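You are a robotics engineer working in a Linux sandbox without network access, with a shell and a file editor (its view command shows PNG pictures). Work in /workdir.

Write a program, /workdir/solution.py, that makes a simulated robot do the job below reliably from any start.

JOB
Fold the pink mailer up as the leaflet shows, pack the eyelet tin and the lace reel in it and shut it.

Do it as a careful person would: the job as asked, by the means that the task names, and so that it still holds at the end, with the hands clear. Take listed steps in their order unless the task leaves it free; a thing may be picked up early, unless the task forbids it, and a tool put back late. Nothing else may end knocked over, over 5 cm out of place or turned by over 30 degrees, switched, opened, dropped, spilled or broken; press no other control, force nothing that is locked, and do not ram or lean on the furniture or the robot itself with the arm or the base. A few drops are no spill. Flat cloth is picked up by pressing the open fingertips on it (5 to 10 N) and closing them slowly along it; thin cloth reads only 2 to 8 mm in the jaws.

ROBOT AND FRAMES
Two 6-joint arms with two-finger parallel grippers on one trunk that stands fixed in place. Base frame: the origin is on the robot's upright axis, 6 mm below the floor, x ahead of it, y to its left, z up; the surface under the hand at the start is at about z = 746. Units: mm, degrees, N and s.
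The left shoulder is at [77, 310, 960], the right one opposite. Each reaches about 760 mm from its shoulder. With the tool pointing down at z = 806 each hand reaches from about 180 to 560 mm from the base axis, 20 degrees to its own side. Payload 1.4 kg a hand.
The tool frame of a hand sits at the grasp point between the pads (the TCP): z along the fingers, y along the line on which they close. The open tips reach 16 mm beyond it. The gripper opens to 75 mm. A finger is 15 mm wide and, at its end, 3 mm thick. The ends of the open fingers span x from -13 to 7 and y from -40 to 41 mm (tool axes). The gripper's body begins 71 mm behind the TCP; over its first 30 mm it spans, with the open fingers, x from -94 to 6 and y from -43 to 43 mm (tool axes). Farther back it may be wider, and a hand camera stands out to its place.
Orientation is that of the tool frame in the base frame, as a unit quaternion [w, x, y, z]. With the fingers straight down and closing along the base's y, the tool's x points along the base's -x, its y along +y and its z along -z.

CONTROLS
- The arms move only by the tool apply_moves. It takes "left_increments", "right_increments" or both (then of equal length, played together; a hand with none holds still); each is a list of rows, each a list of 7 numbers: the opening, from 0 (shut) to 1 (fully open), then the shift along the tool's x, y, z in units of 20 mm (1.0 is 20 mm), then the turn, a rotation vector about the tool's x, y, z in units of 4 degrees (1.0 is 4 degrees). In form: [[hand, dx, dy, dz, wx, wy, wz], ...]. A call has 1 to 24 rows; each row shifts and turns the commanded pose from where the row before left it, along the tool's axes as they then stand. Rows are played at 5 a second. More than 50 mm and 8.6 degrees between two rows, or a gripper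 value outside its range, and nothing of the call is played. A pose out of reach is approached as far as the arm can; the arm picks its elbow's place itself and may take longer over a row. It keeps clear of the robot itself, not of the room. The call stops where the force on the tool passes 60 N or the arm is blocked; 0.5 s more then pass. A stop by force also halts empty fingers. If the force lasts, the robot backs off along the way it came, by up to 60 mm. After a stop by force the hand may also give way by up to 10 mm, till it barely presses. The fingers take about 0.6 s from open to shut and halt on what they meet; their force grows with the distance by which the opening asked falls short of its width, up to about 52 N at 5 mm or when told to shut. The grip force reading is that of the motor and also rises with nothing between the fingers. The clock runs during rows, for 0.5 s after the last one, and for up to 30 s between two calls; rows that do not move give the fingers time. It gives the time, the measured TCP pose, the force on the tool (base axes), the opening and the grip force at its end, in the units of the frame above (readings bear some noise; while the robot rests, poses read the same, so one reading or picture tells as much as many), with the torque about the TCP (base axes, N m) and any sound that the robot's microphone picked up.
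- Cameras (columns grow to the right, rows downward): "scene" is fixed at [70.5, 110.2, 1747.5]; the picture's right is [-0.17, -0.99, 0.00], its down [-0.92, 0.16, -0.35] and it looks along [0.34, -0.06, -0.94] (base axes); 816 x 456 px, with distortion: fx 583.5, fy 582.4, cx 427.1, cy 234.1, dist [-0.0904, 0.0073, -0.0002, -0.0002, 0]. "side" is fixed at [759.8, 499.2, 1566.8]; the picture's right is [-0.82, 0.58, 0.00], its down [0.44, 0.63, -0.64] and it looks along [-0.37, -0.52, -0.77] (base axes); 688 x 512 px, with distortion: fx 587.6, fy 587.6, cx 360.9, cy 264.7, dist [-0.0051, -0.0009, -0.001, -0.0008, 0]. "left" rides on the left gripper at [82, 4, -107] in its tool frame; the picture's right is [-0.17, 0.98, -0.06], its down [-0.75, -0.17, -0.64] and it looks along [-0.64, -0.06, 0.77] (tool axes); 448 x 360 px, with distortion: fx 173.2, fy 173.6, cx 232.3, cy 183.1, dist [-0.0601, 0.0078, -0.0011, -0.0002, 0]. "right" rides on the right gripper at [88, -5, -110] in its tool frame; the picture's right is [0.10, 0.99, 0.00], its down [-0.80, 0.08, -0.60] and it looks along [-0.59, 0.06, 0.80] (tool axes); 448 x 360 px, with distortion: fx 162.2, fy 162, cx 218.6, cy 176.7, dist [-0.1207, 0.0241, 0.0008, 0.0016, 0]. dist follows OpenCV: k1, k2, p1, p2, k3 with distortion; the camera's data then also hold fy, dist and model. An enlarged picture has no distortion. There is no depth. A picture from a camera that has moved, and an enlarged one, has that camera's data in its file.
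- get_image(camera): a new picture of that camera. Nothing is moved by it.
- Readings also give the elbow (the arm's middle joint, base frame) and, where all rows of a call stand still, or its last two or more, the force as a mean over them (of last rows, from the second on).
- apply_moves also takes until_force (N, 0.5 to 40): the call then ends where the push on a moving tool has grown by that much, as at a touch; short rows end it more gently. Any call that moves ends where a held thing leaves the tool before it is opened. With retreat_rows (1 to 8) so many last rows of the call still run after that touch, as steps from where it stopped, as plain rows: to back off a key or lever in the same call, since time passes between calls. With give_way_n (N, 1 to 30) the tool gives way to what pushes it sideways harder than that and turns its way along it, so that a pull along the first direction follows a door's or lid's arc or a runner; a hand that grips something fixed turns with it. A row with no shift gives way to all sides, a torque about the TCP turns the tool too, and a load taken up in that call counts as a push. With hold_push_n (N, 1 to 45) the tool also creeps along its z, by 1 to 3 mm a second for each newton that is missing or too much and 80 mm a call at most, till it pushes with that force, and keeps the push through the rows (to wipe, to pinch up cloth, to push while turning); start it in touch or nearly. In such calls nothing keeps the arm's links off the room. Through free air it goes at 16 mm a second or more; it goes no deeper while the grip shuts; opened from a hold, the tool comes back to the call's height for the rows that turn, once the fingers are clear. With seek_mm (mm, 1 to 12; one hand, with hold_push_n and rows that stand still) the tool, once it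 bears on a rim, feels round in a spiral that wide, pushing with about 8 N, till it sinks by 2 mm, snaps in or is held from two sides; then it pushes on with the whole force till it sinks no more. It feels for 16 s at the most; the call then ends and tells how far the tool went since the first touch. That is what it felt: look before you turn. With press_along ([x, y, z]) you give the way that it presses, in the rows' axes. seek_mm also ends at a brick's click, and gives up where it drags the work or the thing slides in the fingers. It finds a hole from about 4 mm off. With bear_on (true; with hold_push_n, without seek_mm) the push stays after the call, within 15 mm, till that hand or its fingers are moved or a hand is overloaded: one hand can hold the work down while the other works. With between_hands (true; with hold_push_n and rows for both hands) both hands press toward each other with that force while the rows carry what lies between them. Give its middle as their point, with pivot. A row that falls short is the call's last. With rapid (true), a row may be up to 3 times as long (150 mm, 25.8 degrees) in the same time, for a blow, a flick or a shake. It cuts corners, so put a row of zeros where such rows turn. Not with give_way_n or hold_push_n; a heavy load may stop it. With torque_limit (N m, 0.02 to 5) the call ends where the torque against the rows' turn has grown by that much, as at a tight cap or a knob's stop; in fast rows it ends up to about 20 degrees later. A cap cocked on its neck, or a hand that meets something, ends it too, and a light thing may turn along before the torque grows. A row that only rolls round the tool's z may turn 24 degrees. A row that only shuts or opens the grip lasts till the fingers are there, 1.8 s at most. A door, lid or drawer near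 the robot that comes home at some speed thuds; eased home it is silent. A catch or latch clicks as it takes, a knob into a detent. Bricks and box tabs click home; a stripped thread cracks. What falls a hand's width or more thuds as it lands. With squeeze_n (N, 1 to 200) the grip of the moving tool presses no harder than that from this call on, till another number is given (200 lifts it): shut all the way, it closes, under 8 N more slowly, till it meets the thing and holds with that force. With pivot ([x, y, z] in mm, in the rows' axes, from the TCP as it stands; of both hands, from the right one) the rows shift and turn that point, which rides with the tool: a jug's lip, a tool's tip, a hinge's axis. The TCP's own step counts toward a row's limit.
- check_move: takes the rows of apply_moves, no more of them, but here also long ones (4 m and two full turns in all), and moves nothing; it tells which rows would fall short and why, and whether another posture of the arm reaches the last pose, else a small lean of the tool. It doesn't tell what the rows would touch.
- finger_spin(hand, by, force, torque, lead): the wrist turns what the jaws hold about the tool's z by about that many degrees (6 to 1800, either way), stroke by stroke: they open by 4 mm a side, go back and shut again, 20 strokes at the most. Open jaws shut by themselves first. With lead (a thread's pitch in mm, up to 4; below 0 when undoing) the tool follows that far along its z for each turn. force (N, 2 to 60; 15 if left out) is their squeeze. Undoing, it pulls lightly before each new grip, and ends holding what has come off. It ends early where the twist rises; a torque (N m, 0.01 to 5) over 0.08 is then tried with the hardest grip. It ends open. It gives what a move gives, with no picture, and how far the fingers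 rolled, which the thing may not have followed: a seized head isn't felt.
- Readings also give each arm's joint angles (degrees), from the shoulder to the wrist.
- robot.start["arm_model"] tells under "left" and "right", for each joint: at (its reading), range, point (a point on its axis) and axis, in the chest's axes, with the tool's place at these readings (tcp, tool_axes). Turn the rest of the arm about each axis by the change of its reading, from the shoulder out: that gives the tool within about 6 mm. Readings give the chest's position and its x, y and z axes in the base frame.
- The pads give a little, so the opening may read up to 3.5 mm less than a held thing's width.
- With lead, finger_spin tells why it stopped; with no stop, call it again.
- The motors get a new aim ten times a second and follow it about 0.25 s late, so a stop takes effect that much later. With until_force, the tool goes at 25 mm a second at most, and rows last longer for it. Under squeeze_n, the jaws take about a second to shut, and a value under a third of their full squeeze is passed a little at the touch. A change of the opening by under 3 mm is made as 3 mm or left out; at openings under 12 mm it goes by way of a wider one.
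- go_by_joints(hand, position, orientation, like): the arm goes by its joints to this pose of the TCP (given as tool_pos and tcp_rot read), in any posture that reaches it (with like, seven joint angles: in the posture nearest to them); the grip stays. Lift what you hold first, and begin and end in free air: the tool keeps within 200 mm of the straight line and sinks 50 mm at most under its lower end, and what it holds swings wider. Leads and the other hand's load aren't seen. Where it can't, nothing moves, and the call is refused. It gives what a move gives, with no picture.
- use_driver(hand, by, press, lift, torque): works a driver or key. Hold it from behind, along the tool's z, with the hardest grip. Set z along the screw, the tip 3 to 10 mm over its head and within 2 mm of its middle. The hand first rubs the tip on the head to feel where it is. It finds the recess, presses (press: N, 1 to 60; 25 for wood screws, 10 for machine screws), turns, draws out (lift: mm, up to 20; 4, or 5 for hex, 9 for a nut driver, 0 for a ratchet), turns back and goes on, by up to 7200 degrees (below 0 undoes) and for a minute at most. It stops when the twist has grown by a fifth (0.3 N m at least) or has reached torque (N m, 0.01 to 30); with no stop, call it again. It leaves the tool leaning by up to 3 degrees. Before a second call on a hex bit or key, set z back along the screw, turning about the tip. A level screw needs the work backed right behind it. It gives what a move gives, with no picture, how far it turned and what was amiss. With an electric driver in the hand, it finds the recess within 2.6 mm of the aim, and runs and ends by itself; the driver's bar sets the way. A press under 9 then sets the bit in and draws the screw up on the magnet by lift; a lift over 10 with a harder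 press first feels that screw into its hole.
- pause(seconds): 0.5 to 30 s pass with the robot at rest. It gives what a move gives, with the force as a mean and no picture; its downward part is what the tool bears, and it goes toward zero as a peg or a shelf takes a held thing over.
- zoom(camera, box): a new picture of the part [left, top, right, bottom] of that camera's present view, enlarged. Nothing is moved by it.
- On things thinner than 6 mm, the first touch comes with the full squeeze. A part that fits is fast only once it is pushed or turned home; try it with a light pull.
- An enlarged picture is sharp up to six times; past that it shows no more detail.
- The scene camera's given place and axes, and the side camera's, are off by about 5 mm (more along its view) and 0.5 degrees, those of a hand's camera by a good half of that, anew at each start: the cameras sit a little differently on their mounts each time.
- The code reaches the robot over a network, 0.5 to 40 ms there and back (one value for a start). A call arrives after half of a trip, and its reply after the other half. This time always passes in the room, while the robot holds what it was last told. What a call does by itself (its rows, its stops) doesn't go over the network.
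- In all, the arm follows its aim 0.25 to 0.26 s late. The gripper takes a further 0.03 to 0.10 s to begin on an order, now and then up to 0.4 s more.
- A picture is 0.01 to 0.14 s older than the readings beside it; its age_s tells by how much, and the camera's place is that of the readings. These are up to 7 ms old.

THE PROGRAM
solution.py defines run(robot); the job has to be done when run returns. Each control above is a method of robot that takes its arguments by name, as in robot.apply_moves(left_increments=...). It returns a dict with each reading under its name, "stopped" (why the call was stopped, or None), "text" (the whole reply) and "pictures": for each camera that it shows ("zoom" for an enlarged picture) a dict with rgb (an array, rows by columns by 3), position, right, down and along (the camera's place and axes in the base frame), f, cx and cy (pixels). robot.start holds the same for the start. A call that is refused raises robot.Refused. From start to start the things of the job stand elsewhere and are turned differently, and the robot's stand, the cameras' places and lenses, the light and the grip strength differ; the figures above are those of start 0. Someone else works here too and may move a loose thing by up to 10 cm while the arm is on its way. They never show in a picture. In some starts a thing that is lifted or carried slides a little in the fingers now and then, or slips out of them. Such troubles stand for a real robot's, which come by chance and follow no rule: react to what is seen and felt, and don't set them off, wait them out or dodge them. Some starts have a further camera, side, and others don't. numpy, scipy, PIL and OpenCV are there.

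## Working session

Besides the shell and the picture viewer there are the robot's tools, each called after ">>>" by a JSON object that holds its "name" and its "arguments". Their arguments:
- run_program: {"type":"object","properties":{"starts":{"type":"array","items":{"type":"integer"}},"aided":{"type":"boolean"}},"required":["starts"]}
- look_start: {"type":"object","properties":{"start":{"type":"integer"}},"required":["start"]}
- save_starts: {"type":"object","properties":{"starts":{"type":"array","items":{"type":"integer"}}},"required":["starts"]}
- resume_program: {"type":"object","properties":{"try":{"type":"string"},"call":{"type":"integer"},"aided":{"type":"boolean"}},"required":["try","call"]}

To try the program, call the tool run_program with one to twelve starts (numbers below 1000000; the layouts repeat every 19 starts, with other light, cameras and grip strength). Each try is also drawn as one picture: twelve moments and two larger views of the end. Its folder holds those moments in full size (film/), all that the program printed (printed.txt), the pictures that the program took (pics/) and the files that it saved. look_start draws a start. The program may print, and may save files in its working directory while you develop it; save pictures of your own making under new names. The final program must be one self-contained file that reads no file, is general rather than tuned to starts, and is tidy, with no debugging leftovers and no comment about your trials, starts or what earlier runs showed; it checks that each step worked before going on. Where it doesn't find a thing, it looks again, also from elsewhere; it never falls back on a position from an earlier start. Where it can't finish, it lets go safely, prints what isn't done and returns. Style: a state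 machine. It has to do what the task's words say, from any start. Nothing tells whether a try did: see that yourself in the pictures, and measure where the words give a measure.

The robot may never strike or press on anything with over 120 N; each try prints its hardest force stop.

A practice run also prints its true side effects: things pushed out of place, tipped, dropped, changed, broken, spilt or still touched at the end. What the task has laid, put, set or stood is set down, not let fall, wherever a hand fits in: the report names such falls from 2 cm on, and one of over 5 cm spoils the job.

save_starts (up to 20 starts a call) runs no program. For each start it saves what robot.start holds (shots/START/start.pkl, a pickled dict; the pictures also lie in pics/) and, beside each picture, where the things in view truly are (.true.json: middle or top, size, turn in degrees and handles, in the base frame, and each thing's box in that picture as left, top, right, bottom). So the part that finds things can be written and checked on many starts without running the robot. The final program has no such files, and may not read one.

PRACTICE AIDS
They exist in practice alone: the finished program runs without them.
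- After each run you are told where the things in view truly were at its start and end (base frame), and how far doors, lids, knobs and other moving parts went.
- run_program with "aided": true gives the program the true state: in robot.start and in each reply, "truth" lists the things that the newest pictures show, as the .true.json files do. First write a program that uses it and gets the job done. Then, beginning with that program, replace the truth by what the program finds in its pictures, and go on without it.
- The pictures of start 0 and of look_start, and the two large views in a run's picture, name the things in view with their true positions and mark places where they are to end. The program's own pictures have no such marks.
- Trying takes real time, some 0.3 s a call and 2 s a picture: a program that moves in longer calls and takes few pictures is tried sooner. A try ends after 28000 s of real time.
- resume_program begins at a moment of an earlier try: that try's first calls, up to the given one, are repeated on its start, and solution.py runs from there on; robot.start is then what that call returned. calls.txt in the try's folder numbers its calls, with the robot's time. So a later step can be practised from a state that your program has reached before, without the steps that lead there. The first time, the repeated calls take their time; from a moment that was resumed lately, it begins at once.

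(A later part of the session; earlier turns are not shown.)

>>> {"name": "run_program", "arguments": {"starts": [347,348,349,350,351,352,353,354,355,356,357,358]}}

```text
start 347: the program ran to its end; ended at 1130 s after 482 calls; force stops 0; side effects: none; picture: runs/163_start347/film.png
truly, at the start (base frame, mm): pink mailer middle [234.0, 114.0, 734.0], turned -90.0 degrees; eyelet tin middle [370.0, 318.0, 741.0], turned -57.0 degrees; pink mailer inside top [238.0, 114.0, 736.0], turned -90.0 degrees; lace reel middle [479.0, 22.0, 741.0], turned 160.0 degrees; yellow baby t-shirt middle [372.0, -384.0, 754.0], its own corners (two of the hem, then the upper outer ends) [[325.0, -472.0, 734.0], [372.0, -450.0, 755.0], [477.0, -446.0, 736.0], [319.0, -299.0, 734.0]], the middle of its top edge [462.0, -398.0, 741.0], 26% lying open; pink mailer left back ear middle [311.0, 211.0, 734.0], turned to 0.0 degrees (shut 90.0, open 0.0); pink mailer left wall top middle [233.0, 257.0, 734.0], turned to -0.0 degrees (shut 90.0, open 0.0); pink mailer left inner wall middle [233.0, 290.0, 734.0], turned to -0.0 degrees (shut 90.0, open 0.0); pink mailer left outer wall middle [233.0, 223.0, 734.0], turned to -0.0 degrees (shut 90.0, open 0.0); pink mailer left lid wing middle [390.0, 204.0, 734.0], turned to 0.0 degrees (shut 90.0, open 0.0); book page middle [255.0, 405.0, 746.0], turned -77.0 degrees; rose button middle [376.0, 397.0, 740.0], turned 149.0 degrees; board rest middle [215.0, 396.0, 738.0], turned -77.0 degrees; pink mailer left front ear middle [155.0, 210.0, 734.0], turned to -0.0 degrees (shut 90.0, open 0.0); pink mailer back wall middle [313.0, 114.0, 734.0], turned to -0.0 degrees (shut 90.0, open 0.0); book page middle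 [175.0, 387.0, 746.0], turned -77.0 degrees
truly, at the end (base frame, mm): pink mailer middle [386.0, -33.0, 734.0], turned -90.0 degrees; eyelet tin middle [390.0, -4.0, 744.0], turned -4.0 degrees; pink mailer inside top [390.0, -33.0, 736.0], turned -90.0 degrees; lace reel middle [389.0, -60.0, 744.0], turned 124.0 degrees; yellow baby t-shirt middle [372.0, -384.0, 754.0], its own corners (two of the hem, then the upper outer ends) [[325.0, -472.0, 734.0], [372.0, -449.0, 754.0], [477.0, -446.0, 736.0], [319.0, -299.0, 734.0]], the middle of its top edge [462.0, -398.0, 741.0], 26% lying open; pink mailer left wall top middle [386.0, 42.0, 795.0], turned to 94.7 degrees (shut 90.0, open 0.0); pink mailer right wall top middle [387.0, -108.0, 795.0], turned to 87.7 degrees (shut 90.0, open 0.0); pink mailer left outer wall middle [386.0, 46.0, 765.0], turned to 89.6 degrees (shut 90.0, open 0.0); pink mailer left back ear middle [413.0, 42.0, 763.0], turned to 89.6 degrees (shut 90.0, open 0.0); pink mailer right outer wall middle [387.0, -111.0, 765.0], turned to 89.5 degrees (shut 90.0, open 0.0); pink mailer right back ear middle [414.0, -108.0, 763.0], turned to 89.4 degrees (shut 90.0, open 0.0); mailer leaflet middle [615.0, 255.0, 865.0], turned -77.0 degrees; pink mailer left inner wall middle [386.0, 39.0, 765.0], turned to 84.6 degrees (shut 90.0, open 0.0); pink mailer right inner wall middle [387.0, -104.0, 766.0], turned to 91.6 degrees (shut 90.0, open 0.0); pink mailer left lid wing middle [388.0, 30.0, 771.0], turned to 100.1 degrees (shut 90.0, open 0.0); pink mailer left front ear middle [358.0, 42.0, 764.0], turned to 89.7 degrees (shut 90.0, open 0.0)
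truly, parts that move: pink mailer left back ear turns from 90 (shut) to 0 (open) degrees: 0 at the start, 0 to 172 on the way, 89.6 at the end; pink mailer left wall top turns from 90 (shut) to 0 (open) degrees: -0 at the start, -0 to 94.8 on the way, 94.7 at the end; pink mailer left inner wall turns from 90 (shut) to 0 (open) degrees: -0 at the start, -0 to 110 on the way, 84.6 at the end; pink mailer left outer wall turns from 90 (shut) to 0 (open) degrees: -0 at the start, -0 to 91.5 on the way, 89.6 at the end; pink mailer left lid wing turns from 90 (shut) to 0 (open) degrees: 0 at the start, -1.5 to 169.3 on the way, 100.1 at the end; pink mailer left front ear turns from 90 (shut) to 0 (open) degrees: -0 at the start, -16.7 to 172 on the way, 89.7 at the end; pink mailer back wall turns from 90 (shut) to 0 (open) degrees: -0 at the start, -0 to 91.3 on the way, 91.3 at the end; pink mailer lid turns from 90 (shut) to 0 (open) degrees: -0 at the start, -5.6 to 91.5 on the way, 91.5 at the end
The mailer is folded, packed and shut.

start 348: the program ran to its end; ended at 1279 s after 542 calls; force stops 0; side effects: none; picture: runs/163_start348/film.png
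truly, at the start (base frame, mm): pink mailer middle [429.0, 142.0, 742.0], turned -77.0 degrees; eyelet tin middle [597.0, 7.0, 749.0], turned 24.0 degrees; pink mailer inside top [433.0, 143.0, 743.0], turned -77.0 degrees; lace reel middle [538.0, 385.0, 750.0], turned 135.0 degrees; spacer strip middle [264.0, 632.0, 751.0], turned 13.0 degrees; spacer strip middle [252.0, 566.0, 749.0], turned 37.0 degrees; spacer strip middle [285.0, 539.0, 751.0], turned 12.0 degrees; board rest middle [275.0, 635.0, 745.0], turned 24.0 degrees; spacer strip middle [244.0, 673.0, 751.0], turned 6.0 degrees; spacer strip middle [244.0, 724.0, 751.0], turned 13.0 degrees; book page middle [319.0, 449.0, 754.0], turned -77.0 degrees; book back board middle [406.0, 664.0, 762.0], turned -77.0 degrees; board rest middle [364.0, 460.0, 746.0], turned -77.0 degrees; book page middle [410.0, 470.0, 754.0], turned -77.0 degrees; yellow baby t-shirt middle [543.0, -305.0, 762.0], its own corners (two of the hem, then the upper outer ends) [[501.0, -395.0, 742.0], [546.0, -370.0, 762.0], [651.0, -362.0, 743.0], [486.0, -223.0, 741.0]], the middle of its top edge [634.0, -314.0, 748.0], 26% lying open; thumb nut middle [490.0, 566.0, 746.0], turned 119.0 degrees
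truly, at the end (base frame, mm): pink mailer middle [390.0, -28.0, 742.0], turned -94.0 degrees; eyelet tin middle [389.0, -60.0, 752.0], turned -3.0 degrees; pink mailer inside top [394.0, -29.0, 743.0], turned -94.0 degrees; lace reel middle [390.0, 0.0, 753.0], turned 121.0 degrees; yellow baby t-shirt middle [520.0, -297.0, 760.0], its own corners (two of the hem, then the upper outer ends) [[507.0, -398.0, 742.0], [551.0, -352.0, 761.0], [645.0, -305.0, 745.0], [443.0, -239.0, 742.0]], the middle of its top edge [614.0, -274.0, 745.0], 27% lying open; pink mailer left wall top middle [396.0, 47.0, 803.0], turned to 94.8 degrees (shut 90.0, open 0.0); pink mailer right wall top middle [384.0, -103.0, 803.0], turned to 86.7 degrees (shut 90.0, open 0.0); pink mailer left outer wall middle [396.0, 50.0, 773.0], turned to 89.6 degrees (shut 90.0, open 0.0); pink mailer left back ear middle [423.0, 44.0, 770.0], turned to 89.5 degrees (shut 90.0, open 0.0); pink mailer right back ear middle [411.0, -105.0, 770.0], turned to 89.8 degrees (shut 90.0, open 0.0); pink mailer left inner wall middle [395.0, 43.0, 773.0], turned to 84.5 degrees (shut 90.0, open 0.0); pink mailer right outer wall middle [384.0, -107.0, 773.0], turned to 89.6 degrees (shut 90.0, open 0.0); pink mailer left front ear middle [368.0, 49.0, 771.0], turned to 89.5 degrees (shut 90.0, open 0.0); pink mailer left lid wing middle [396.0, 35.0, 779.0], turned to 99.3 degrees (shut 90.0, open 0.0); pink mailer right inner wall middle [385.0, -100.0, 774.0], turned to 92.6 degrees (shut 90.0, open 0.0); pink mailer right lid wing middle [387.0, -91.0, 779.0], turned to 100.0 degrees (shut 90.0, open 0.0)
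truly, parts that move: pink mailer left inner wall turns from 90 (shut) to 0 (open) degrees: -0 at the start, -0 to 109.1 on the way, 84.5 at the end; pink mailer left wall top turns from 90 (shut) to 0 (open) degrees: -0 at the start, -0 to 94.9 on the way, 94.8 at the end; pink mailer left front ear turns from 90 (shut) to 0 (open) degrees: -0 at the start, -14.6 to 172 on the way, 89.5 at the end; pink mailer left outer wall turns from 90 (shut) to 0 (open) degrees: -0 at the start, -0.1 to 90.8 on the way, 89.6 at the end; pink mailer left back ear turns from 90 (shut) to 0 (open) degrees: 0 at the start, 0 to 172 on the way, 89.5 at the end; pink mailer left lid wing turns from 90 (shut) to 0 (open) degrees: 0 at the start, -1.5 to 168.6 on the way, 99.3 at the end; pink mailer back wall turns from 90 (shut) to 0 (open) degrees: -0 at the start, -0.1 to 91.3 on the way, 91 at the end; pink mailer lid turns from 90 (shut) to 0 (open) degrees: -0 at the start, -4.9 to 91.5 on the way, 91.5 at the end
The mailer is folded, packed and shut.

start 349: the program ran to its end; ended at 1153 s after 453 calls; force stops 0; side effects: none; picture: runs/163_start349/film.png
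truly, at the start (base frame, mm): pink mailer middle [268.0, -76.0, 735.0], turned -128.0 degrees; eyelet tin middle [466.0, 153.0, 742.0], turned 123.0 degrees; pink mailer inside top [271.0, -79.0, 736.0], turned -128.0 degrees; lace reel middle [230.0, -335.0, 742.0], turned -101.0 degrees; pink mailer left front ear middle [266.0, 48.0, 735.0], turned to -0.0 degrees (shut 90.0, open 0.0); pink mailer left outer wall middle [335.0, 9.0, 735.0], turned to -0.0 degrees (shut 90.0, open 0.0); pink mailer left wall top middle [356.0, 36.0, 735.0], turned to -0.0 degrees (shut 90.0, open 0.0); pink mailer front wall middle [206.0, -27.0, 735.0], turned to 0.0 degrees (shut 90.0, open 0.0); pink mailer left inner wall middle [377.0, 62.0, 735.0], turned to -0.0 degrees (shut 90.0, open 0.0); pink mailer right lid wing middle [336.0, -244.0, 735.0], turned to 0.0 degrees (shut 90.0, open 0.0); pink mailer left back ear middle [389.0, -49.0, 735.0], turned to 0.0 degrees (shut 90.0, open 0.0); pink mailer back wall middle [330.0, -126.0, 735.0], turned to -0.0 degrees (shut 90.0, open 0.0); pink mailer tuck flap middle [450.0, -220.0, 735.0], turned to -0.0 degrees (shut 90.0, open 0.0); pink mailer right front ear middle [147.0, -104.0, 735.0], turned to -0.0 degrees (shut 90.0, open 0.0); yellow baby t-shirt middle [233.0, -509.0, 754.0], its own corners (two of the hem, then the upper outer ends) [[162.0, -578.0, 735.0], [213.0, -571.0, 755.0], [314.0, -601.0, 736.0], [210.0, -412.0, 734.0]], the middle of its top edge [315.0, -550.0, 741.0], 26% lying open; pink mailer lid middle [391.0, -174.0, 735.0], turned to -0.0 degrees (shut 90.0, open 0.0)
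truly, at the end (base frame, mm): pink mailer middle [357.0, -35.0, 735.0], turned -91.0 degrees; eyelet tin middle [357.0, -5.0, 745.0], turned 177.0 degrees; pink mailer inside top [361.0, -35.0, 736.0], turned -91.0 degrees; lace reel middle [359.0, -62.0, 745.0], turned -90.0 degrees; book page middle [387.0, 262.0, 747.0], turned -98.0 degrees; board rest middle [340.0, 269.0, 738.0], turned -98.0 degrees; book page middle [294.0, 276.0, 747.0], turned -98.0 degrees; pink mailer right wall top middle [355.0, -110.0, 795.0], turned to 94.7 degrees (shut 90.0, open 0.0); thumb nut middle [516.0, 239.0, 739.0], turned 58.0 degrees; pink mailer left wall top middle [359.0, 40.0, 795.0], turned to 94.8 degrees (shut 90.0, open 0.0); thumb nut middle [437.0, 349.0, 739.0], turned 22.0 degrees; pink mailer right outer wall middle [355.0, -114.0, 765.0], turned to 89.6 degrees (shut 90.0, open 0.0); pink mailer right back ear middle [382.0, -111.0, 763.0], turned to 89.4 degrees (shut 90.0, open 0.0); pink mailer right inner wall middle [355.0, -106.0, 765.0], turned to 84.6 degrees (shut 90.0, open 0.0); pink mailer right lid wing middle [357.0, -99.0, 771.0], turned to 97.1 degrees (shut 90.0, open 0.0); pink mailer left outer wall middle [359.0, 43.0, 765.0], turned to 89.6 degrees (shut 90.0, open 0.0)
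truly, parts that move: pink mailer left front ear turns from 90 (shut) to 0 (open) degrees: -0 at the start, -13.4 to 172 on the way, 89.4 at the end; pink mailer left outer wall turns from 90 (shut) to 0 (open) degrees: -0 at the start, -0 to 91.3 on the way, 89.6 at the end; pink mailer left wall top turns from 90 (shut) to 0 (open) degrees: -0 at the start, -0 to 95.1 on the way, 94.8 at the end; pink mailer front wall turns from 90 (shut) to 0 (open) degrees: 0 at the start, 0 to 141.3 on the way, 89.2 at the end; pink mailer left inner wall turns from 90 (shut) to 0 (open) degrees: -0 at the start, -0 to 110 on the way, 84.5 at the end; pink mailer right lid wing turns from 90 (shut) to 0 (open) degrees: 0 at the start, -0.1 to 164.9 on the way, 97.1 at the end; pink mailer left back ear turns from 90 (shut) to 0 (open) degrees: 0 at the start, 0 to 172 on the way, 89.4 at the end; pink mailer back wall turns from 90 (shut) to 0 (open) degrees: -0 at the start, -0.1 to 91.3 on the way, 91.2 at the end
The mailer is folded, packed and shut.

start 350: the program ran to its end; ended at 1077 s after 466 calls; force stops 0; side effects: baby tee was pushed out of place; picture: runs/163_start350/film.png
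truly, at the start (base frame, mm): pink mailer middle [369.0, 134.0, 740.0], turned -69.0 degrees; eyelet tin middle [570.0, 6.0, 746.0], turned -132.0 degrees; pink mailer inside top [373.0, 136.0, 741.0], turned -69.0 degrees; lace reel middle [415.0, 370.0, 747.0], turned 105.0 degrees; pink mailer left wall top middle [319.0, 268.0, 740.0], turned to -0.0 degrees (shut 90.0, open 0.0); pink mailer left inner wall middle [307.0, 299.0, 740.0], turned to -0.0 degrees (shut 90.0, open 0.0); pink mailer left outer wall middle [330.0, 236.0, 740.0], turned to -0.0 degrees (shut 90.0, open 0.0); yellow baby t-shirt middle [484.0, -269.0, 760.0], its own corners (two of the hem, then the upper outer ends) [[443.0, -360.0, 740.0], [488.0, -335.0, 760.0], [593.0, -325.0, 741.0], [426.0, -188.0, 739.0]], the middle of its top edge [575.0, -278.0, 747.0], 26% lying open; pink mailer left front ear middle [262.0, 197.0, 740.0], turned to -0.0 degrees (shut 90.0, open 0.0); pink mailer left back ear middle [408.0, 252.0, 740.0], turned to 0.0 degrees (shut 90.0, open 0.0); pink mailer front wall middle [295.0, 106.0, 740.0], turned to 0.0 degrees (shut 90.0, open 0.0); pink mailer back wall middle [444.0, 162.0, 740.0], turned to -0.0 degrees (shut 90.0, open 0.0); pink mailer left lid wing middle [485.0, 273.0, 740.0], turned to 0.0 degrees (shut 90.0, open 0.0); book page middle [248.0, 481.0, 751.0], turned -77.0 degrees; board rest middle [294.0, 492.0, 743.0], turned -77.0 degrees; book page middle [341.0, 503.0, 751.0], turned -77.0 degrees
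truly, at the end (base frame, mm): pink mailer middle [388.0, -30.0, 740.0], turned -90.0 degrees; eyelet tin middle [391.0, -1.0, 749.0], turned 177.0 degrees; pink mailer inside top [392.0, -30.0, 741.0], turned -90.0 degrees; lace reel middle [388.0, -58.0, 750.0], turned 97.0 degrees; yellow baby t-shirt middle [500.0, -218.0, 756.0], its own corners (two of the hem, then the upper outer ends) [[411.0, -277.0, 740.0], [485.0, -285.0, 749.0], [592.0, -313.0, 742.0], [463.0, -106.0, 751.0]], the middle of its top edge [575.0, -263.0, 740.0], 31% lying open; pink mailer right wall top middle [387.0, -106.0, 801.0], turned to 88.9 degrees (shut 90.0, open 0.0); pink mailer left wall top middle [388.0, 45.0, 801.0], turned to 87.6 degrees (shut 90.0, open 0.0); pink mailer right outer wall middle [387.0, -109.0, 771.0], turned to 89.5 degrees (shut 90.0, open 0.0); pink mailer left outer wall middle [388.0, 48.0, 771.0], turned to 89.6 degrees (shut 90.0, open 0.0); pink mailer right back ear middle [414.0, -106.0, 768.0], turned to 89.4 degrees (shut 90.0, open 0.0); pink mailer left back ear middle [415.0, 44.0, 768.0], turned to 89.7 degrees (shut 90.0, open 0.0); pink mailer right inner wall middle [387.0, -102.0, 771.0], turned to 90.5 degrees (shut 90.0, open 0.0); pink mailer left inner wall middle [388.0, 41.0, 772.0], turned to 91.7 degrees (shut 90.0, open 0.0); pink mailer right lid wing middle [389.0, -94.0, 777.0], turned to 99.5 degrees (shut 90.0, open 0.0); pink mailer right front ear middle [359.0, -105.0, 769.0], turned to 89.4 degrees (shut 90.0, open 0.0); pink mailer left lid wing middle [390.0, 33.0, 777.0], turned to 100.2 degrees (shut 90.0, open 0.0)
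truly, parts that move: pink mailer left wall top turns from 90 (shut) to 0 (open) degrees: -0 at the start, -0 to 93.4 on the way, 87.6 at the end; pink mailer left inner wall turns from 90 (shut) to 0 (open) degrees: -0 at the start, -0 to 109.4 on the way, 91.7 at the end; pink mailer left outer wall turns from 90 (shut) to 0 (open) degrees: -0 at the start, -0 to 90.8 on the way, 89.6 at the end; pink mailer left front ear turns from 90 (shut) to 0 (open) degrees: -0 at the start, -19.5 to 172 on the way, 90 at the end; pink mailer left back ear turns from 90 (shut) to 0 (open) degrees: 0 at the start, 0 to 172 on the way, 89.7 at the end; pink mailer front wall turns from 90 (shut) to 0 (open) degrees: 0 at the start, 0 to 143.4 on the way, 89.2 at the end; pink mailer back wall turns from 90 (shut) to 0 (open) degrees: -0 at the start, -0.1 to 91.3 on the way, 91.3 at the end; pink mailer left lid wing turns from 90 (shut) to 0 (open) degrees: 0 at the start, -1.5 to 169.7 on the way, 100.2 at the end
press the left tab home: the right fingers missed the card
The mailer is folded, packed and shut.

start 351: the program ran to its end; ended at 1148 s after 496 calls; force stops 0; side effects: none; picture: runs/163_start351/film.png
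truly, at the start (base frame, mm): pink mailer middle [330.0, -178.0, 737.0], turned -107.0 degrees; eyelet tin middle [513.0, -26.0, 744.0], turned 96.0 degrees; pink mailer inside top [334.0, -179.0, 739.0], turned -107.0 degrees; lace reel middle [499.0, -405.0, 745.0], turned -115.0 degrees; board rest middle [364.0, 350.0, 741.0], turned -30.0 degrees; spacer strip middle [400.0, 349.0, 746.0], turned -11.0 degrees; spacer strip middle [409.0, 410.0, 747.0], turned 0.0 degrees; spacer strip middle [402.0, 312.0, 744.0], turned -24.0 degrees; spacer strip middle [418.0, 438.0, 747.0], turned -11.0 degrees; spacer strip middle [427.0, 482.0, 738.0], turned -11.0 degrees; book page middle [415.0, 206.0, 749.0], turned -120.0 degrees; pink mailer right inner wall middle [278.0, -346.0, 737.0], turned to -0.0 degrees (shut 90.0, open 0.0); pink mailer right wall top middle [288.0, -315.0, 737.0], turned to -0.0 degrees (shut 90.0, open 0.0); pink mailer right front ear middle [227.0, -247.0, 737.0], turned to -0.0 degrees (shut 90.0, open 0.0); pink mailer right outer wall middle [298.0, -282.0, 737.0], turned to -0.0 degrees (shut 90.0, open 0.0); board rest middle [453.0, 184.0, 741.0], turned -120.0 degrees
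truly, at the end (base frame, mm): pink mailer middle [368.0, -11.0, 737.0], turned -93.0 degrees; eyelet tin middle [366.0, -40.0, 747.0], turned -3.0 degrees; pink mailer inside top [372.0, -12.0, 739.0], turned -93.0 degrees; lace reel middle [368.0, 17.0, 748.0], turned -99.0 degrees; book page middle [415.0, 206.0, 749.0], turned -120.0 degrees; spacer strip middle [402.0, 312.0, 744.0], turned -24.0 degrees; board rest middle [453.0, 184.0, 741.0], turned -120.0 degrees; book page middle [490.0, 163.0, 749.0], turned -120.0 degrees; spacer strip middle [400.0, 349.0, 746.0], turned -11.0 degrees; board rest middle [364.0, 350.0, 741.0], turned -30.0 degrees; pink mailer left wall top middle [372.0, 64.0, 798.0], turned to 94.7 degrees (shut 90.0, open 0.0); pink mailer right wall top middle [364.0, -86.0, 798.0], turned to 87.4 degrees (shut 90.0, open 0.0); pink mailer left outer wall middle [372.0, 67.0, 768.0], turned to 89.6 degrees (shut 90.0, open 0.0); thumb nut middle [539.0, 267.0, 741.0], turned 104.0 degrees; pink mailer left back ear middle [399.0, 62.0, 766.0], turned to 90.0 degrees (shut 90.0, open 0.0); pink mailer left inner wall middle [372.0, 60.0, 768.0], turned to 84.6 degrees (shut 90.0, open 0.0)
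truly, parts that move: pink mailer right inner wall turns from 90 (shut) to 0 (open) degrees: -0 at the start, -0.1 to 110.3 on the way, 91.9 at the end; pink mailer right wall top turns from 90 (shut) to 0 (open) degrees: -0 at the start, -0.1 to 98.8 on the way, 87.4 at the end; pink mailer right front ear turns from 90 (shut) to 0 (open) degrees: -0 at the start, -9.6 to 172 on the way, 89.4 at the end; pink mailer right outer wall turns from 90 (shut) to 0 (open) degrees: -0 at the start, -0 to 90.7 on the way, 89.5 at the end; pink mailer right back ear turns from 90 (shut) to 0 (open) degrees: 0 at the start, 0 to 172 on the way, 89.4 at the end; pink mailer left inner wall turns from 90 (shut) to 0 (open) degrees: -0 at the start, -0 to 109.2 on the way, 84.6 at the end; pink mailer left wall top turns from 90 (shut) to 0 (open) degrees: -0 at the start, -0 to 94.9 on the way, 94.7 at the end; pink mailer left outer wall turns from 90 (shut) to 0 (open) degrees: -0 at the start, -0 to 90.9 on the way, 89.6 at the end
The mailer is folded, packed and shut.

start 352: the program ran to its end; ended at 1238 s after 570 calls; force stops 0; side effects: none; picture: runs/163_start352/film.png
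truly, at the start (base frame, mm): pink mailer middle [471.0, 31.0, 738.0], turned -86.0 degrees; eyelet tin middle [659.0, 291.0, 745.0], turned 55.0 degrees; pink mailer inside top [475.0, 31.0, 739.0], turned -86.0 degrees; lace reel middle [635.0, -157.0, 745.0], turned -143.0 degrees; spacer strip middle [349.0, 516.0, 748.0], turned -32.0 degrees; board rest middle [361.0, 540.0, 741.0], turned -22.0 degrees; spacer strip middle [346.0, 470.0, 748.0], turned -34.0 degrees; spacer strip middle [389.0, 612.0, 748.0], turned -14.0 degrees; pink mailer right front ear middle [400.0, -70.0, 738.0], turned to -0.0 degrees (shut 90.0, open 0.0); spacer strip middle [423.0, 558.0, 745.0], turned -12.0 degrees; spacer strip middle [387.0, 650.0, 748.0], turned -1.0 degrees; pink mailer front wall middle [392.0, 26.0, 738.0], turned to 0.0 degrees (shut 90.0, open 0.0); pink mailer right wall top middle [481.0, -111.0, 738.0], turned to -0.0 degrees (shut 90.0, open 0.0); pink mailer right outer wall middle [479.0, -78.0, 738.0], turned to -0.0 degrees (shut 90.0, open 0.0); pink mailer right inner wall middle [483.0, -144.0, 738.0], turned to -0.0 degrees (shut 90.0, open 0.0); book page middle [412.0, 744.0, 750.0], turned -91.0 degrees
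truly, at the end (base frame, mm): pink mailer middle [383.0, -35.0, 738.0], turned -90.0 degrees; eyelet tin middle [385.0, -4.0, 748.0], turned -1.0 degrees; pink mailer inside top [387.0, -35.0, 739.0], turned -90.0 degrees; lace reel middle [387.0, -63.0, 748.0], turned -155.0 degrees; book page middle [461.0, 293.0, 749.0], turned -119.0 degrees; board rest middle [423.0, 315.0, 741.0], turned -119.0 degrees; book page middle [385.0, 336.0, 749.0], turned -119.0 degrees; pink mailer left wall top middle [383.0, 41.0, 799.0], turned to 94.7 degrees (shut 90.0, open 0.0); yellow baby t-shirt middle [428.0, -422.0, 758.0], its own corners (two of the hem, then the upper outer ends) [[366.0, -500.0, 738.0], [416.0, -486.0, 758.0], [520.0, -504.0, 739.0], [393.0, -329.0, 737.0]], the middle of its top edge [514.0, -453.0, 744.0], 26% lying open; pink mailer right wall top middle [383.0, -110.0, 799.0], turned to 87.4 degrees (shut 90.0, open 0.0); pink mailer left outer wall middle [383.0, 44.0, 769.0], turned to 89.6 degrees (shut 90.0, open 0.0); pink mailer left back ear middle [410.0, 40.0, 766.0], turned to 89.4 degrees (shut 90.0, open 0.0); pink mailer right outer wall middle [383.0, -113.0, 769.0], turned to 89.6 degrees (shut 90.0, open 0.0); pink mailer right back ear middle [410.0, -110.0, 766.0], turned to 89.5 degrees (shut 90.0, open 0.0); pink mailer left inner wall middle [383.0, 37.0, 769.0], turned to 84.6 degrees (shut 90.0, open 0.0); pink mailer right inner wall middle [383.0, -106.0, 769.0], turned to 91.9 degrees (shut 90.0, open 0.0)
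truly, parts that move: pink mailer right front ear turns from 90 (shut) to 0 (open) degrees: -0 at the start, -20.1 to 172 on the way, 89.4 at the end; pink mailer front wall turns from 90 (shut) to 0 (open) degrees: 0 at the start, 0 to 143.6 on the way, 89.2 at the end; pink mailer right wall top turns from 90 (shut) to 0 (open) degrees: -0 at the start, -0 to 98.7 on the way, 87.4 at the end; pink mailer right outer wall turns from 90 (shut) to 0 (open) degrees: -0 at the start, -0 to 90.7 on the way, 89.6 at the end; pink mailer right inner wall turns from 90 (shut) to 0 (open) degrees: -0 at the start, -0 to 109.9 on the way, 91.9 at the end; pink mailer left inner wall turns from 90 (shut) to 0 (open) degrees: -0 at the start, -0 to 109.2 on the way, 84.6 at the end; pink mailer left wall top turns from 90 (shut) to 0 (open) degrees: -0 at the start, -0.1 to 95.1 on the way, 94.7 at the end; pink mailer left outer wall turns from 90 (shut) to 0 (open) degrees: -0 at the start, -0 to 91 on the way, 89.6 at the end
The mailer is folded, packed and shut.

start 353: the program ran to its end; ended at 1206 s after 529 calls; force stops 0; side effects: none; picture: runs/163_start353/film.png
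truly, at the start (base frame, mm): pink mailer middle [421.0, -40.0, 744.0], turned -103.0 degrees; eyelet tin middle [500.0, -251.0, 751.0], turned -171.0 degrees; pink mailer inside top [425.0, -40.0, 745.0], turned -103.0 degrees; lace reel middle [665.0, 130.0, 751.0], turned 99.0 degrees; yellow baby t-shirt middle [326.0, -475.0, 763.0], its own corners (two of the hem, then the upper outer ends) [[252.0, -542.0, 744.0], [304.0, -537.0, 764.0], [404.0, -570.0, 745.0], [306.0, -378.0, 743.0]], the middle of its top edge [406.0, -519.0, 750.0], 26% lying open; spacer strip middle [392.0, 459.0, 753.0], turned -36.0 degrees; spacer strip middle [396.0, 511.0, 751.0], turned -46.0 degrees; spacer strip middle [416.0, 408.0, 751.0], turned -10.0 degrees; book page middle [410.0, 295.0, 755.0], turned -111.0 degrees; spacer strip middle [440.0, 541.0, 752.0], turned -10.0 degrees; board rest middle [452.0, 503.0, 747.0], turned -43.0 degrees; spacer strip middle [448.0, 585.0, 749.0], turned -10.0 degrees; board rest middle [449.0, 280.0, 747.0], turned -111.0 degrees; book page middle [489.0, 265.0, 755.0], turned -111.0 degrees; book back board middle [575.0, 470.0, 764.0], turned -100.0 degrees; book page middle [461.0, 702.0, 756.0], turned -108.0 degrees
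truly, at the end (base frame, mm): pink mailer middle [386.0, -31.0, 744.0], turned -95.0 degrees; eyelet tin middle [384.0, -64.0, 754.0], turned 176.0 degrees; pink mailer inside top [390.0, -32.0, 745.0], turned -95.0 degrees; lace reel middle [393.0, -4.0, 754.0], turned 94.0 degrees; book page middle [410.0, 295.0, 755.0], turned -111.0 degrees; board rest middle [449.0, 280.0, 747.0], turned -111.0 degrees; book page middle [489.0, 265.0, 755.0], turned -111.0 degrees; pink mailer left wall top middle [393.0, 44.0, 804.0], turned to 94.8 degrees (shut 90.0, open 0.0); pink mailer right wall top middle [379.0, -106.0, 805.0], turned to 87.1 degrees (shut 90.0, open 0.0); pink mailer left outer wall middle [393.0, 47.0, 774.0], turned to 89.6 degrees (shut 90.0, open 0.0); pink mailer right back ear middle [406.0, -109.0, 772.0], turned to 89.4 degrees (shut 90.0, open 0.0); pink mailer left back ear middle [420.0, 41.0, 772.0], turned to 89.4 degrees (shut 90.0, open 0.0); pink mailer right outer wall middle [379.0, -109.0, 774.0], turned to 89.5 degrees (shut 90.0, open 0.0); pink mailer left inner wall middle [393.0, 40.0, 774.0], turned to 84.5 degrees (shut 90.0, open 0.0); pink mailer left front ear middle [365.0, 46.0, 773.0], turned to 89.4 degrees (shut 90.0, open 0.0); pink mailer left lid wing middle [393.0, 31.0, 781.0], turned to 100.2 degrees (shut 90.0, open 0.0)
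truly, parts that move: pink mailer right inner wall turns from 90 (shut) to 0 (open) degrees: -0 at the start, -0 to 110 on the way, 92.3 at the end; pink mailer right wall top turns from 90 (shut) to 0 (open) degrees: -0 at the start, -0 to 98.3 on the way, 87.1 at the end; pink mailer left inner wall turns from 90 (shut) to 0 (open) degrees: -0 at the start, -0 to 109.3 on the way, 84.5 at the end; pink mailer left wall top turns from 90 (shut) to 0 (open) degrees: -0 at the start, -0 to 95 on the way, 94.8 at the end; pink mailer left outer wall turns from 90 (shut) to 0 (open) degrees: -0 at the start, -0 to 90.9 on the way, 89.6 at the end; pink mailer left back ear turns from 90 (shut) to 0 (open) degrees: 0 at the start, 0 to 172 on the way, 89.4 at the end; pink mailer left front ear turns from 90 (shut) to 0 (open) degrees: -0 at the start, -17.8 to 172 on the way, 89.4 at the end; pink mailer left lid wing turns from 90 (shut) to 0 (open) degrees: 0 at the start, -1.5 to 172 on the way, 100.2 at the end
move the lace reel aside: the lace reel is not where it lay
The mailer is folded, packed and shut.

start 354: the program ran to its end; ended at 1053 s after 427 calls; force stops 0; side effects: none; picture: runs/163_start354/film.png
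truly, at the start (base frame, mm): pink mailer middle [338.0, -62.0, 732.0], turned -134.0 degrees; eyelet tin middle [591.0, 62.0, 738.0], turned 179.0 degrees; pink mailer inside top [341.0, -65.0, 733.0], turned -134.0 degrees; lace reel middle [296.0, -293.0, 740.0], turned -140.0 degrees; spacer strip middle [371.0, 462.0, 739.0], turned 16.0 degrees; spacer strip middle [423.0, 499.0, 743.0], turned -15.0 degrees; spacer strip middle [399.0, 409.0, 739.0], turned -16.0 degrees; board rest middle [416.0, 516.0, 736.0], turned 18.0 degrees; spacer strip middle [406.0, 566.0, 743.0], turned -47.0 degrees; spacer strip middle [387.0, 364.0, 732.0], turned -15.0 degrees; book back board middle [551.0, 417.0, 753.0], turned -105.0 degrees; book page middle [379.0, 266.0, 744.0], turned -105.0 degrees; pink mailer right back ear middle [328.0, -185.0, 732.0], turned to 0.0 degrees (shut 90.0, open 0.0); pink mailer right lid wing middle [390.0, -235.0, 732.0], turned to 0.0 degrees (shut 90.0, open 0.0); pink mailer right wall top middle [239.0, -165.0, 732.0], turned to -0.0 degrees (shut 90.0, open 0.0); pink mailer right inner wall middle [217.0, -189.0, 732.0], turned to -0.0 degrees (shut 90.0, open 0.0)
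truly, at the end (base frame, mm): pink mailer middle [359.0, -46.0, 732.0], turned -92.0 degrees; eyelet tin middle [362.0, -16.0, 741.0], turned 177.0 degrees; pink mailer inside top [363.0, -46.0, 733.0], turned -92.0 degrees; lace reel middle [359.0, -74.0, 743.0], turned 169.0 degrees; book page middle [379.0, 266.0, 744.0], turned -105.0 degrees; board rest middle [421.0, 255.0, 735.0], turned -105.0 degrees; book page middle [462.0, 244.0, 744.0], turned -105.0 degrees; pink mailer left wall top middle [361.0, 29.0, 793.0], turned to 94.2 degrees (shut 90.0, open 0.0); pink mailer right wall top middle [356.0, -121.0, 793.0], turned to 86.8 degrees (shut 90.0, open 0.0); pink mailer left outer wall middle [361.0, 32.0, 763.0], turned to 89.6 degrees (shut 90.0, open 0.0); pink mailer right outer wall middle [356.0, -125.0, 763.0], turned to 89.6 degrees (shut 90.0, open 0.0); pink mailer right back ear middle [383.0, -122.0, 760.0], turned to 89.4 degrees (shut 90.0, open 0.0); pink mailer left back ear middle [388.0, 28.0, 760.0], turned to 90.0 degrees (shut 90.0, open 0.0); pink mailer right inner wall middle [357.0, -117.0, 764.0], turned to 92.5 degrees (shut 90.0, open 0.0); pink mailer left inner wall middle [361.0, 25.0, 763.0], turned to 85.1 degrees (shut 90.0, open 0.0); pink mailer left front ear middle [333.0, 30.0, 761.0], turned to 90.0 degrees (shut 90.0, open 0.0)
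truly, parts that move: pink mailer right back ear turns from 90 (shut) to 0 (open) degrees: 0 at the start, 0 to 172 on the way, 89.4 at the end; pink mailer right lid wing turns from 90 (shut) to 0 (open) degrees: 0 at the start, -0.1 to 164.9 on the way, 97.5 at the end; pink mailer right wall top turns from 90 (shut) to 0 (open) degrees: -0 at the start, -0 to 98.4 on the way, 86.8 at the end; pink mailer right inner wall turns from 90 (shut) to 0 (open) degrees: -0 at the start, -0 to 109.2 on the way, 92.5 at the end; pink mailer left inner wall turns from 90 (shut) to 0 (open) degrees: -0 at the start, -0 to 103.9 on the way, 85.1 at the end; pink mailer left wall top turns from 90 (shut) to 0 (open) degrees: -0 at the start, -0 to 94.2 on the way, 94.2 at the end; pink mailer left outer wall turns from 90 (shut) to 0 (open) degrees: -0 at the start, -0 to 91.3 on the way, 89.6 at the end; pink mailer left back ear turns from 90 (shut) to 0 (open) degrees: 0 at the start, 0 to 172 on the way, 90 at the end
The mailer is folded, packed and shut.

start 355: the program ran to its end; ended at 1164 s after 493 calls; force stops 0; side effects: none; picture: runs/163_start355/film.png
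truly, at the start (base frame, mm): pink mailer middle [290.0, 125.0, 746.0], turned -91.0 degrees; eyelet tin middle [420.0, -139.0, 753.0], turned 141.0 degrees; pink mailer inside top [294.0, 125.0, 748.0], turned -91.0 degrees; lace reel middle [412.0, 330.0, 754.0], turned 23.0 degrees; yellow baby t-shirt middle [426.0, -325.0, 766.0], its own corners (two of the hem, then the upper outer ends) [[384.0, -416.0, 746.0], [429.0, -391.0, 766.0], [534.0, -382.0, 747.0], [369.0, -243.0, 746.0]], the middle of its top edge [517.0, -335.0, 753.0], 26% lying open; pink mailer left wall top middle [294.0, 267.0, 746.0], turned to -0.0 degrees (shut 90.0, open 0.0); pink mailer left outer wall middle [293.0, 234.0, 746.0], turned to -0.0 degrees (shut 90.0, open 0.0); pink mailer left inner wall middle [294.0, 300.0, 746.0], turned to -0.0 degrees (shut 90.0, open 0.0); pink mailer left back ear middle [370.0, 219.0, 746.0], turned to 0.0 degrees (shut 90.0, open 0.0); pink mailer left front ear middle [214.0, 223.0, 746.0], turned to -0.0 degrees (shut 90.0, open 0.0); pink mailer back wall middle [370.0, 123.0, 746.0], turned to -0.0 degrees (shut 90.0, open 0.0); book page middle [276.0, 426.0, 758.0], turned -85.0 degrees; pink mailer front wall middle [211.0, 127.0, 746.0], turned to 0.0 degrees (shut 90.0, open 0.0); pink mailer left lid wing middle [449.0, 210.0, 746.0], turned to 0.0 degrees (shut 90.0, open 0.0); board rest middle [234.0, 423.0, 750.0], turned -85.0 degrees; book page middle [192.0, 419.0, 758.0], turned -85.0 degrees
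truly, at the end (base frame, mm): pink mailer middle [374.0, -40.0, 746.0], turned -90.0 degrees; eyelet tin middle [379.0, -71.0, 756.0], turned -172.0 degrees; pink mailer inside top [378.0, -40.0, 748.0], turned -90.0 degrees; lace reel middle [372.0, -13.0, 757.0], turned 12.0 degrees; yellow baby t-shirt middle [412.0, -318.0, 766.0], its own corners (two of the hem, then the upper outer ends) [[393.0, -418.0, 746.0], [436.0, -379.0, 766.0], [534.0, -340.0, 749.0], [333.0, -258.0, 746.0]], the middle of its top edge [504.0, -301.0, 752.0], 26% lying open; pink mailer left wall top middle [374.0, 36.0, 807.0], turned to 86.7 degrees (shut 90.0, open 0.0); pink mailer right wall top middle [373.0, -115.0, 807.0], turned to 88.5 degrees (shut 90.0, open 0.0); pink mailer left outer wall middle [374.0, 39.0, 777.0], turned to 89.6 degrees (shut 90.0, open 0.0); pink mailer right outer wall middle [373.0, -118.0, 777.0], turned to 89.5 degrees (shut 90.0, open 0.0); pink mailer left back ear middle [401.0, 35.0, 775.0], turned to 90.0 degrees (shut 90.0, open 0.0); pink mailer right back ear middle [400.0, -115.0, 775.0], turned to 89.4 degrees (shut 90.0, open 0.0); pink mailer left inner wall middle [374.0, 32.0, 778.0], turned to 92.6 degrees (shut 90.0, open 0.0); pink mailer right inner wall middle [373.0, -111.0, 778.0], turned to 90.9 degrees (shut 90.0, open 0.0); pink mailer left front ear middle [346.0, 35.0, 775.0], turned to 90.0 degrees (shut 90.0, open 0.0); pink mailer left lid wing middle [376.0, 24.0, 783.0], turned to 99.4 degrees (shut 90.0, open 0.0); pink mailer right lid wing middle [375.0, -104.0, 783.0], turned to 97.5 degrees (shut 90.0, open 0.0)
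truly, parts that move: pink mailer left wall top turns from 90 (shut) to 0 (open) degrees: -0 at the start, -0 to 92 on the way, 86.7 at the end; pink mailer left outer wall turns from 90 (shut) to 0 (open) degrees: -0 at the start, -0 to 91.3 on the way, 89.6 at the end; pink mailer left inner wall turns from 90 (shut) to 0 (open) degrees: -0 at the start, -0 to 110.1 on the way, 92.6 at the end; pink mailer left back ear turns from 90 (shut) to 0 (open) degrees: 0 at the start, 0 to 172 on the way, 90 at the end; pink mailer left front ear turns from 90 (shut) to 0 (open) degrees: -0 at the start, -13.7 to 172 on the way, 90 at the end; pink mailer back wall turns from 90 (shut) to 0 (open) degrees: -0 at the start, -0 to 91.3 on the way, 91.2 at the end; pink mailer front wall turns from 90 (shut) to 0 (open) degrees: 0 at the start, 0 to 141.4 on the way, 89.2 at the end; pink mailer left lid wing turns from 90 (shut) to 0 (open) degrees: 0 at the start, -1.4 to 168.7 on the way, 99.4 at the end
The mailer is folded, packed and shut.

start 356: the program ran to its end; ended at 1089 s after 473 calls; force stops 0; side effects: none; picture: runs/163_start356/film.png
truly, at the start (base frame, mm): pink mailer middle [324.0, 67.0, 738.0], turned -96.0 degrees; eyelet tin middle [473.0, -219.0, 746.0], turned -71.0 degrees; pink mailer inside top [328.0, 66.0, 740.0], turned -96.0 degrees; lace reel middle [494.0, 256.0, 745.0], turned 87.0 degrees; pink mailer right wall top middle [308.0, -75.0, 738.0], turned to -0.0 degrees (shut 90.0, open 0.0); book back board middle [307.0, 529.0, 760.0], turned -79.0 degrees; pink mailer right inner wall middle [305.0, -108.0, 738.0], turned to -0.0 degrees (shut 90.0, open 0.0); pink mailer right outer wall middle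 [312.0, -41.0, 738.0], turned to -0.0 degrees (shut 90.0, open 0.0); pink mailer right back ear middle [391.0, -37.0, 738.0], turned to 0.0 degrees (shut 90.0, open 0.0); pink mailer right front ear middle [236.0, -20.0, 738.0], turned to -0.0 degrees (shut 90.0, open 0.0); board rest middle [184.0, 506.0, 742.0], turned 24.0 degrees; spacer strip middle [156.0, 511.0, 749.0], turned 3.0 degrees; spacer strip middle [173.0, 475.0, 749.0], turned 4.0 degrees; thumb nut middle [389.0, 450.0, 743.0], turned 114.0 degrees; spacer strip middle [146.0, 598.0, 749.0], turned 11.0 degrees; spacer strip middle [137.0, 574.0, 749.0], turned 6.0 degrees
truly, at the end (base frame, mm): pink mailer middle [379.0, -25.0, 738.0], turned -89.0 degrees; eyelet tin middle [385.0, -54.0, 749.0], turned -178.0 degrees; pink mailer inside top [383.0, -25.0, 740.0], turned -89.0 degrees; lace reel middle [381.0, 0.0, 748.0], turned 100.0 degrees; pink mailer left wall top middle [378.0, 50.0, 799.0], turned to 93.6 degrees (shut 90.0, open 0.0); book page middle [323.0, 317.0, 750.0], turned -88.0 degrees; pink mailer right wall top middle [381.0, -101.0, 800.0], turned to 87.2 degrees (shut 90.0, open 0.0); pink mailer left outer wall middle [378.0, 53.0, 769.0], turned to 89.6 degrees (shut 90.0, open 0.0); pink mailer left back ear middle [405.0, 50.0, 767.0], turned to 90.1 degrees (shut 90.0, open 0.0); pink mailer right outer wall middle [381.0, -104.0, 769.0], turned to 89.5 degrees (shut 90.0, open 0.0); pink mailer left inner wall middle [378.0, 46.0, 769.0], turned to 85.7 degrees (shut 90.0, open 0.0); pink mailer right back ear middle [408.0, -100.0, 767.0], turned to 89.4 degrees (shut 90.0, open 0.0); pink mailer left lid wing middle [379.0, 39.0, 775.0], turned to 96.1 degrees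 (shut 90.0, open 0.0); pink mailer right inner wall middle [381.0, -97.0, 770.0], turned to 92.1 degrees (shut 90.0, open 0.0); pink mailer left front ear middle [350.0, 49.0, 768.0], turned to 90.0 degrees (shut 90.0, open 0.0); yellow baby t-shirt middle [420.0, -442.0, 758.0], its own corners (two of the hem, then the upper outer ends) [[376.0, -532.0, 738.0], [422.0, -508.0, 759.0], [527.0, -502.0, 740.0], [366.0, -359.0, 738.0]], the middle of its top edge [511.0, -454.0, 745.0], 26% lying open
truly, parts that move: pink mailer right wall top turns from 90 (shut) to 0 (open) degrees: -0 at the start, -0 to 98.7 on the way, 87.2 at the end; pink mailer right inner wall turns from 90 (shut) to 0 (open) degrees: -0 at the start, -0 to 110 on the way, 92.1 at the end; pink mailer right outer wall turns from 90 (shut) to 0 (open) degrees: -0 at the start, -0 to 90.5 on the way, 89.5 at the end; pink mailer right back ear turns from 90 (shut) to 0 (open) degrees: 0 at the start, 0 to 172 on the way, 89.4 at the end; pink mailer right front ear turns from 90 (shut) to 0 (open) degrees: -0 at the start, -19.3 to 172 on the way, 89.4 at the end; pink mailer left inner wall turns from 90 (shut) to 0 (open) degrees: -0 at the start, -0 to 109.2 on the way, 85.7 at the end; pink mailer left wall top turns from 90 (shut) to 0 (open) degrees: -0 at the start, -0 to 93.6 on the way, 93.6 at the end; pink mailer left outer wall turns from 90 (shut) to 0 (open) degrees: -0 at the start, -1 to 91.2 on the way, 89.6 at the end
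The mailer is folded, packed and shut.

start 357: the program ran to its end; ended at 1157 s after 499 calls; force stops 0; side effects: none; picture: runs/163_start357/film.png
truly, at the start (base frame, mm): pink mailer middle [438.0, 26.0, 746.0], turned -141.0 degrees; eyelet tin middle [664.0, 92.0, 753.0], turned -6.0 degrees; pink mailer inside top [440.0, 23.0, 748.0], turned -141.0 degrees; lace reel middle [388.0, -167.0, 753.0], turned 140.0 degrees; pink mailer front wall middle [388.0, 88.0, 746.0], turned to 0.0 degrees (shut 90.0, open 0.0); pink mailer right front ear middle [314.0, 26.0, 746.0], turned to -0.0 degrees (shut 90.0, open 0.0); pink mailer right inner wall middle [301.0, -85.0, 746.0], turned to -0.0 degrees (shut 90.0, open 0.0); pink mailer left front ear middle [463.0, 148.0, 746.0], turned to -0.0 degrees (shut 90.0, open 0.0); pink mailer right wall top middle [327.0, -64.0, 746.0], turned to -0.0 degrees (shut 90.0, open 0.0); pink mailer right outer wall middle [353.0, -43.0, 746.0], turned to -0.0 degrees (shut 90.0, open 0.0); book page middle [408.0, 289.0, 758.0], turned -114.0 degrees; pink mailer right back ear middle [412.0, -95.0, 746.0], turned to 0.0 degrees (shut 90.0, open 0.0); board rest middle [450.0, 271.0, 749.0], turned -114.0 degrees; book page middle [491.0, 252.0, 758.0], turned -114.0 degrees; pink mailer left outer wall middle [522.0, 95.0, 746.0], turned to -0.0 degrees (shut 90.0, open 0.0); pink mailer right lid wing middle [468.0, -152.0, 746.0], turned to 0.0 degrees (shut 90.0, open 0.0)
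truly, at the end (base frame, mm): pink mailer middle [374.0, -10.0, 746.0], turned -95.0 degrees; eyelet tin middle [375.0, 17.0, 756.0], turned -6.0 degrees; pink mailer inside top [378.0, -11.0, 748.0], turned -95.0 degrees; lace reel middle [375.0, -40.0, 756.0], turned 105.0 degrees; book page middle [408.0, 289.0, 758.0], turned -114.0 degrees; board rest middle [450.0, 271.0, 749.0], turned -114.0 degrees; book page middle [491.0, 252.0, 758.0], turned -114.0 degrees; pink mailer left wall top middle [380.0, 64.0, 807.0], turned to 94.8 degrees (shut 90.0, open 0.0); pink mailer right wall top middle [368.0, -85.0, 807.0], turned to 87.2 degrees (shut 90.0, open 0.0); pink mailer left outer wall middle [380.0, 68.0, 777.0], turned to 89.6 degrees (shut 90.0, open 0.0); pink mailer right back ear middle [395.0, -87.0, 775.0], turned to 90.0 degrees (shut 90.0, open 0.0); pink mailer right outer wall middle [368.0, -89.0, 777.0], turned to 89.6 degrees (shut 90.0, open 0.0); pink mailer left back ear middle [407.0, 62.0, 775.0], turned to 89.9 degrees (shut 90.0, open 0.0); pink mailer left inner wall middle [379.0, 61.0, 777.0], turned to 84.5 degrees (shut 90.0, open 0.0); pink mailer left front ear middle [352.0, 67.0, 775.0], turned to 89.7 degrees (shut 90.0, open 0.0); pink mailer right inner wall middle [368.0, -82.0, 778.0], turned to 92.1 degrees (shut 90.0, open 0.0)
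truly, parts that move: pink mailer front wall turns from 90 (shut) to 0 (open) degrees: 0 at the start, 0 to 142.5 on the way, 89.2 at the end; pink mailer right front ear turns from 90 (shut) to 0 (open) degrees: -0 at the start, -17 to 172 on the way, 90 at the end; pink mailer right inner wall turns from 90 (shut) to 0 (open) degrees: -0 at the start, -0 to 109.6 on the way, 92.1 at the end; pink mailer left front ear turns from 90 (shut) to 0 (open) degrees: -0 at the start, -17 to 172 on the way, 89.7 at the end; pink mailer right wall top turns from 90 (shut) to 0 (open) degrees: -0 at the start, -0.1 to 98.5 on the way, 87.2 at the end; pink mailer right outer wall turns from 90 (shut) to 0 (open) degrees: -0 at the start, -0 to 90.8 on the way, 89.6 at the end; pink mailer right back ear turns from 90 (shut) to 0 (open) degrees: 0 at the start, 0 to 172 on the way, 90 at the end; pink mailer left outer wall turns from 90 (shut) to 0 (open) degrees: -0 at the start, -0 to 91.8 on the way, 89.6 at the end
The mailer is folded, packed and shut.

start 358: the program ran to its end; ended at 1145 s after 490 calls; force stops 0; side effects: none; picture: runs/163_start358/film.png
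truly, at the start (base frame, mm): pink mailer middle [435.0, -28.0, 736.0], turned -73.0 degrees; eyelet tin middle [622.0, 224.0, 742.0], turned -160.0 degrees; pink mailer inside top [439.0, -27.0, 737.0], turned -73.0 degrees; lace reel middle [619.0, -188.0, 744.0], turned 49.0 degrees; spacer strip middle [303.0, 453.0, 746.0], turned 18.0 degrees; spacer strip middle [298.0, 478.0, 746.0], turned 11.0 degrees; spacer strip middle [294.0, 517.0, 746.0], turned 0.0 degrees; board rest middle [281.0, 533.0, 739.0], turned 11.0 degrees; book page middle [301.0, 338.0, 748.0], turned -135.0 degrees; spacer strip middle [272.0, 580.0, 746.0], turned 11.0 degrees; spacer strip middle [264.0, 627.0, 746.0], turned 11.0 degrees; board rest middle [334.0, 304.0, 739.0], turned -135.0 degrees; yellow baby t-shirt middle [528.0, -412.0, 755.0], its own corners (two of the hem, then the upper outer ends) [[483.0, -501.0, 736.0], [529.0, -478.0, 756.0], [634.0, -473.0, 737.0], [474.0, -328.0, 735.0]], the middle of its top edge [618.0, -425.0, 742.0], 26% lying open; thumb nut middle [444.0, 424.0, 740.0], turned 156.0 degrees; book back board middle [424.0, 560.0, 758.0], turned -79.0 degrees; book page middle [367.0, 270.0, 748.0], turned -135.0 degrees
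truly, at the end (base frame, mm): pink mailer middle [396.0, -32.0, 736.0], turned -89.0 degrees; eyelet tin middle [401.0, -3.0, 745.0], turned 180.0 degrees; pink mailer inside top [400.0, -32.0, 737.0], turned -89.0 degrees; lace reel middle [397.0, -59.0, 747.0], turned 38.0 degrees; book page middle [367.0, 270.0, 748.0], turned -135.0 degrees; pink mailer right wall top middle [397.0, -107.0, 797.0], turned to 87.9 degrees (shut 90.0, open 0.0); pink mailer left wall top middle [395.0, 43.0, 796.0], turned to 92.6 degrees (shut 90.0, open 0.0); board rest middle [334.0, 304.0, 739.0], turned -135.0 degrees; pink mailer right outer wall middle [397.0, -111.0, 766.0], turned to 89.5 degrees (shut 90.0, open 0.0); pink mailer right back ear middle [424.0, -107.0, 764.0], turned to 89.4 degrees (shut 90.0, open 0.0); pink mailer left outer wall middle [395.0, 46.0, 766.0], turned to 89.6 degrees (shut 90.0, open 0.0); pink mailer left back ear middle [422.0, 43.0, 764.0], turned to 89.4 degrees (shut 90.0, open 0.0); pink mailer right inner wall middle [397.0, -103.0, 767.0], turned to 91.4 degrees (shut 90.0, open 0.0); pink mailer left inner wall middle [395.0, 39.0, 767.0], turned to 86.7 degrees (shut 90.0, open 0.0); pink mailer right lid wing middle [398.0, -97.0, 772.0], turned to 96.1 degrees (shut 90.0, open 0.0); pink mailer right front ear middle [369.0, -108.0, 765.0], turned to 89.4 degrees (shut 90.0, open 0.0)
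truly, parts that move: pink mailer left inner wall turns from 90 (shut) to 0 (open) degrees: -0 at the start, -0 to 109.8 on the way, 86.7 at the end; pink mailer left wall top turns from 90 (shut) to 0 (open) degrees: -0 at the start, -0.1 to 93.8 on the way, 92.6 at the end; pink mailer left outer wall turns from 90 (shut) to 0 (open) degrees: -0 at the start, -0 to 90.8 on the way, 89.6 at the end; pink mailer left back ear turns from 90 (shut) to 0 (open) degrees: 0 at the start, 0 to 172 on the way, 89.4 at the end; pink mailer left front ear turns from 90 (shut) to 0 (open) degrees: -0 at the start, -14 to 172 on the way, 89.4 at the end; pink mailer left lid wing turns from 90 (shut) to 0 (open) degrees: 0 at the start, -1.5 to 169.2 on the way, 100.3 at the end; pink mailer back wall turns from 90 (shut) to 0 (open) degrees: -0 at the start, -0 to 91.3 on the way, 91.3 at the end; pink mailer front wall turns from 90 (shut) to 0 (open) degrees: 0 at the start, 0 to 141.6 on the way, 89.2 at the end
The mailer is folded, packed and shut.
```

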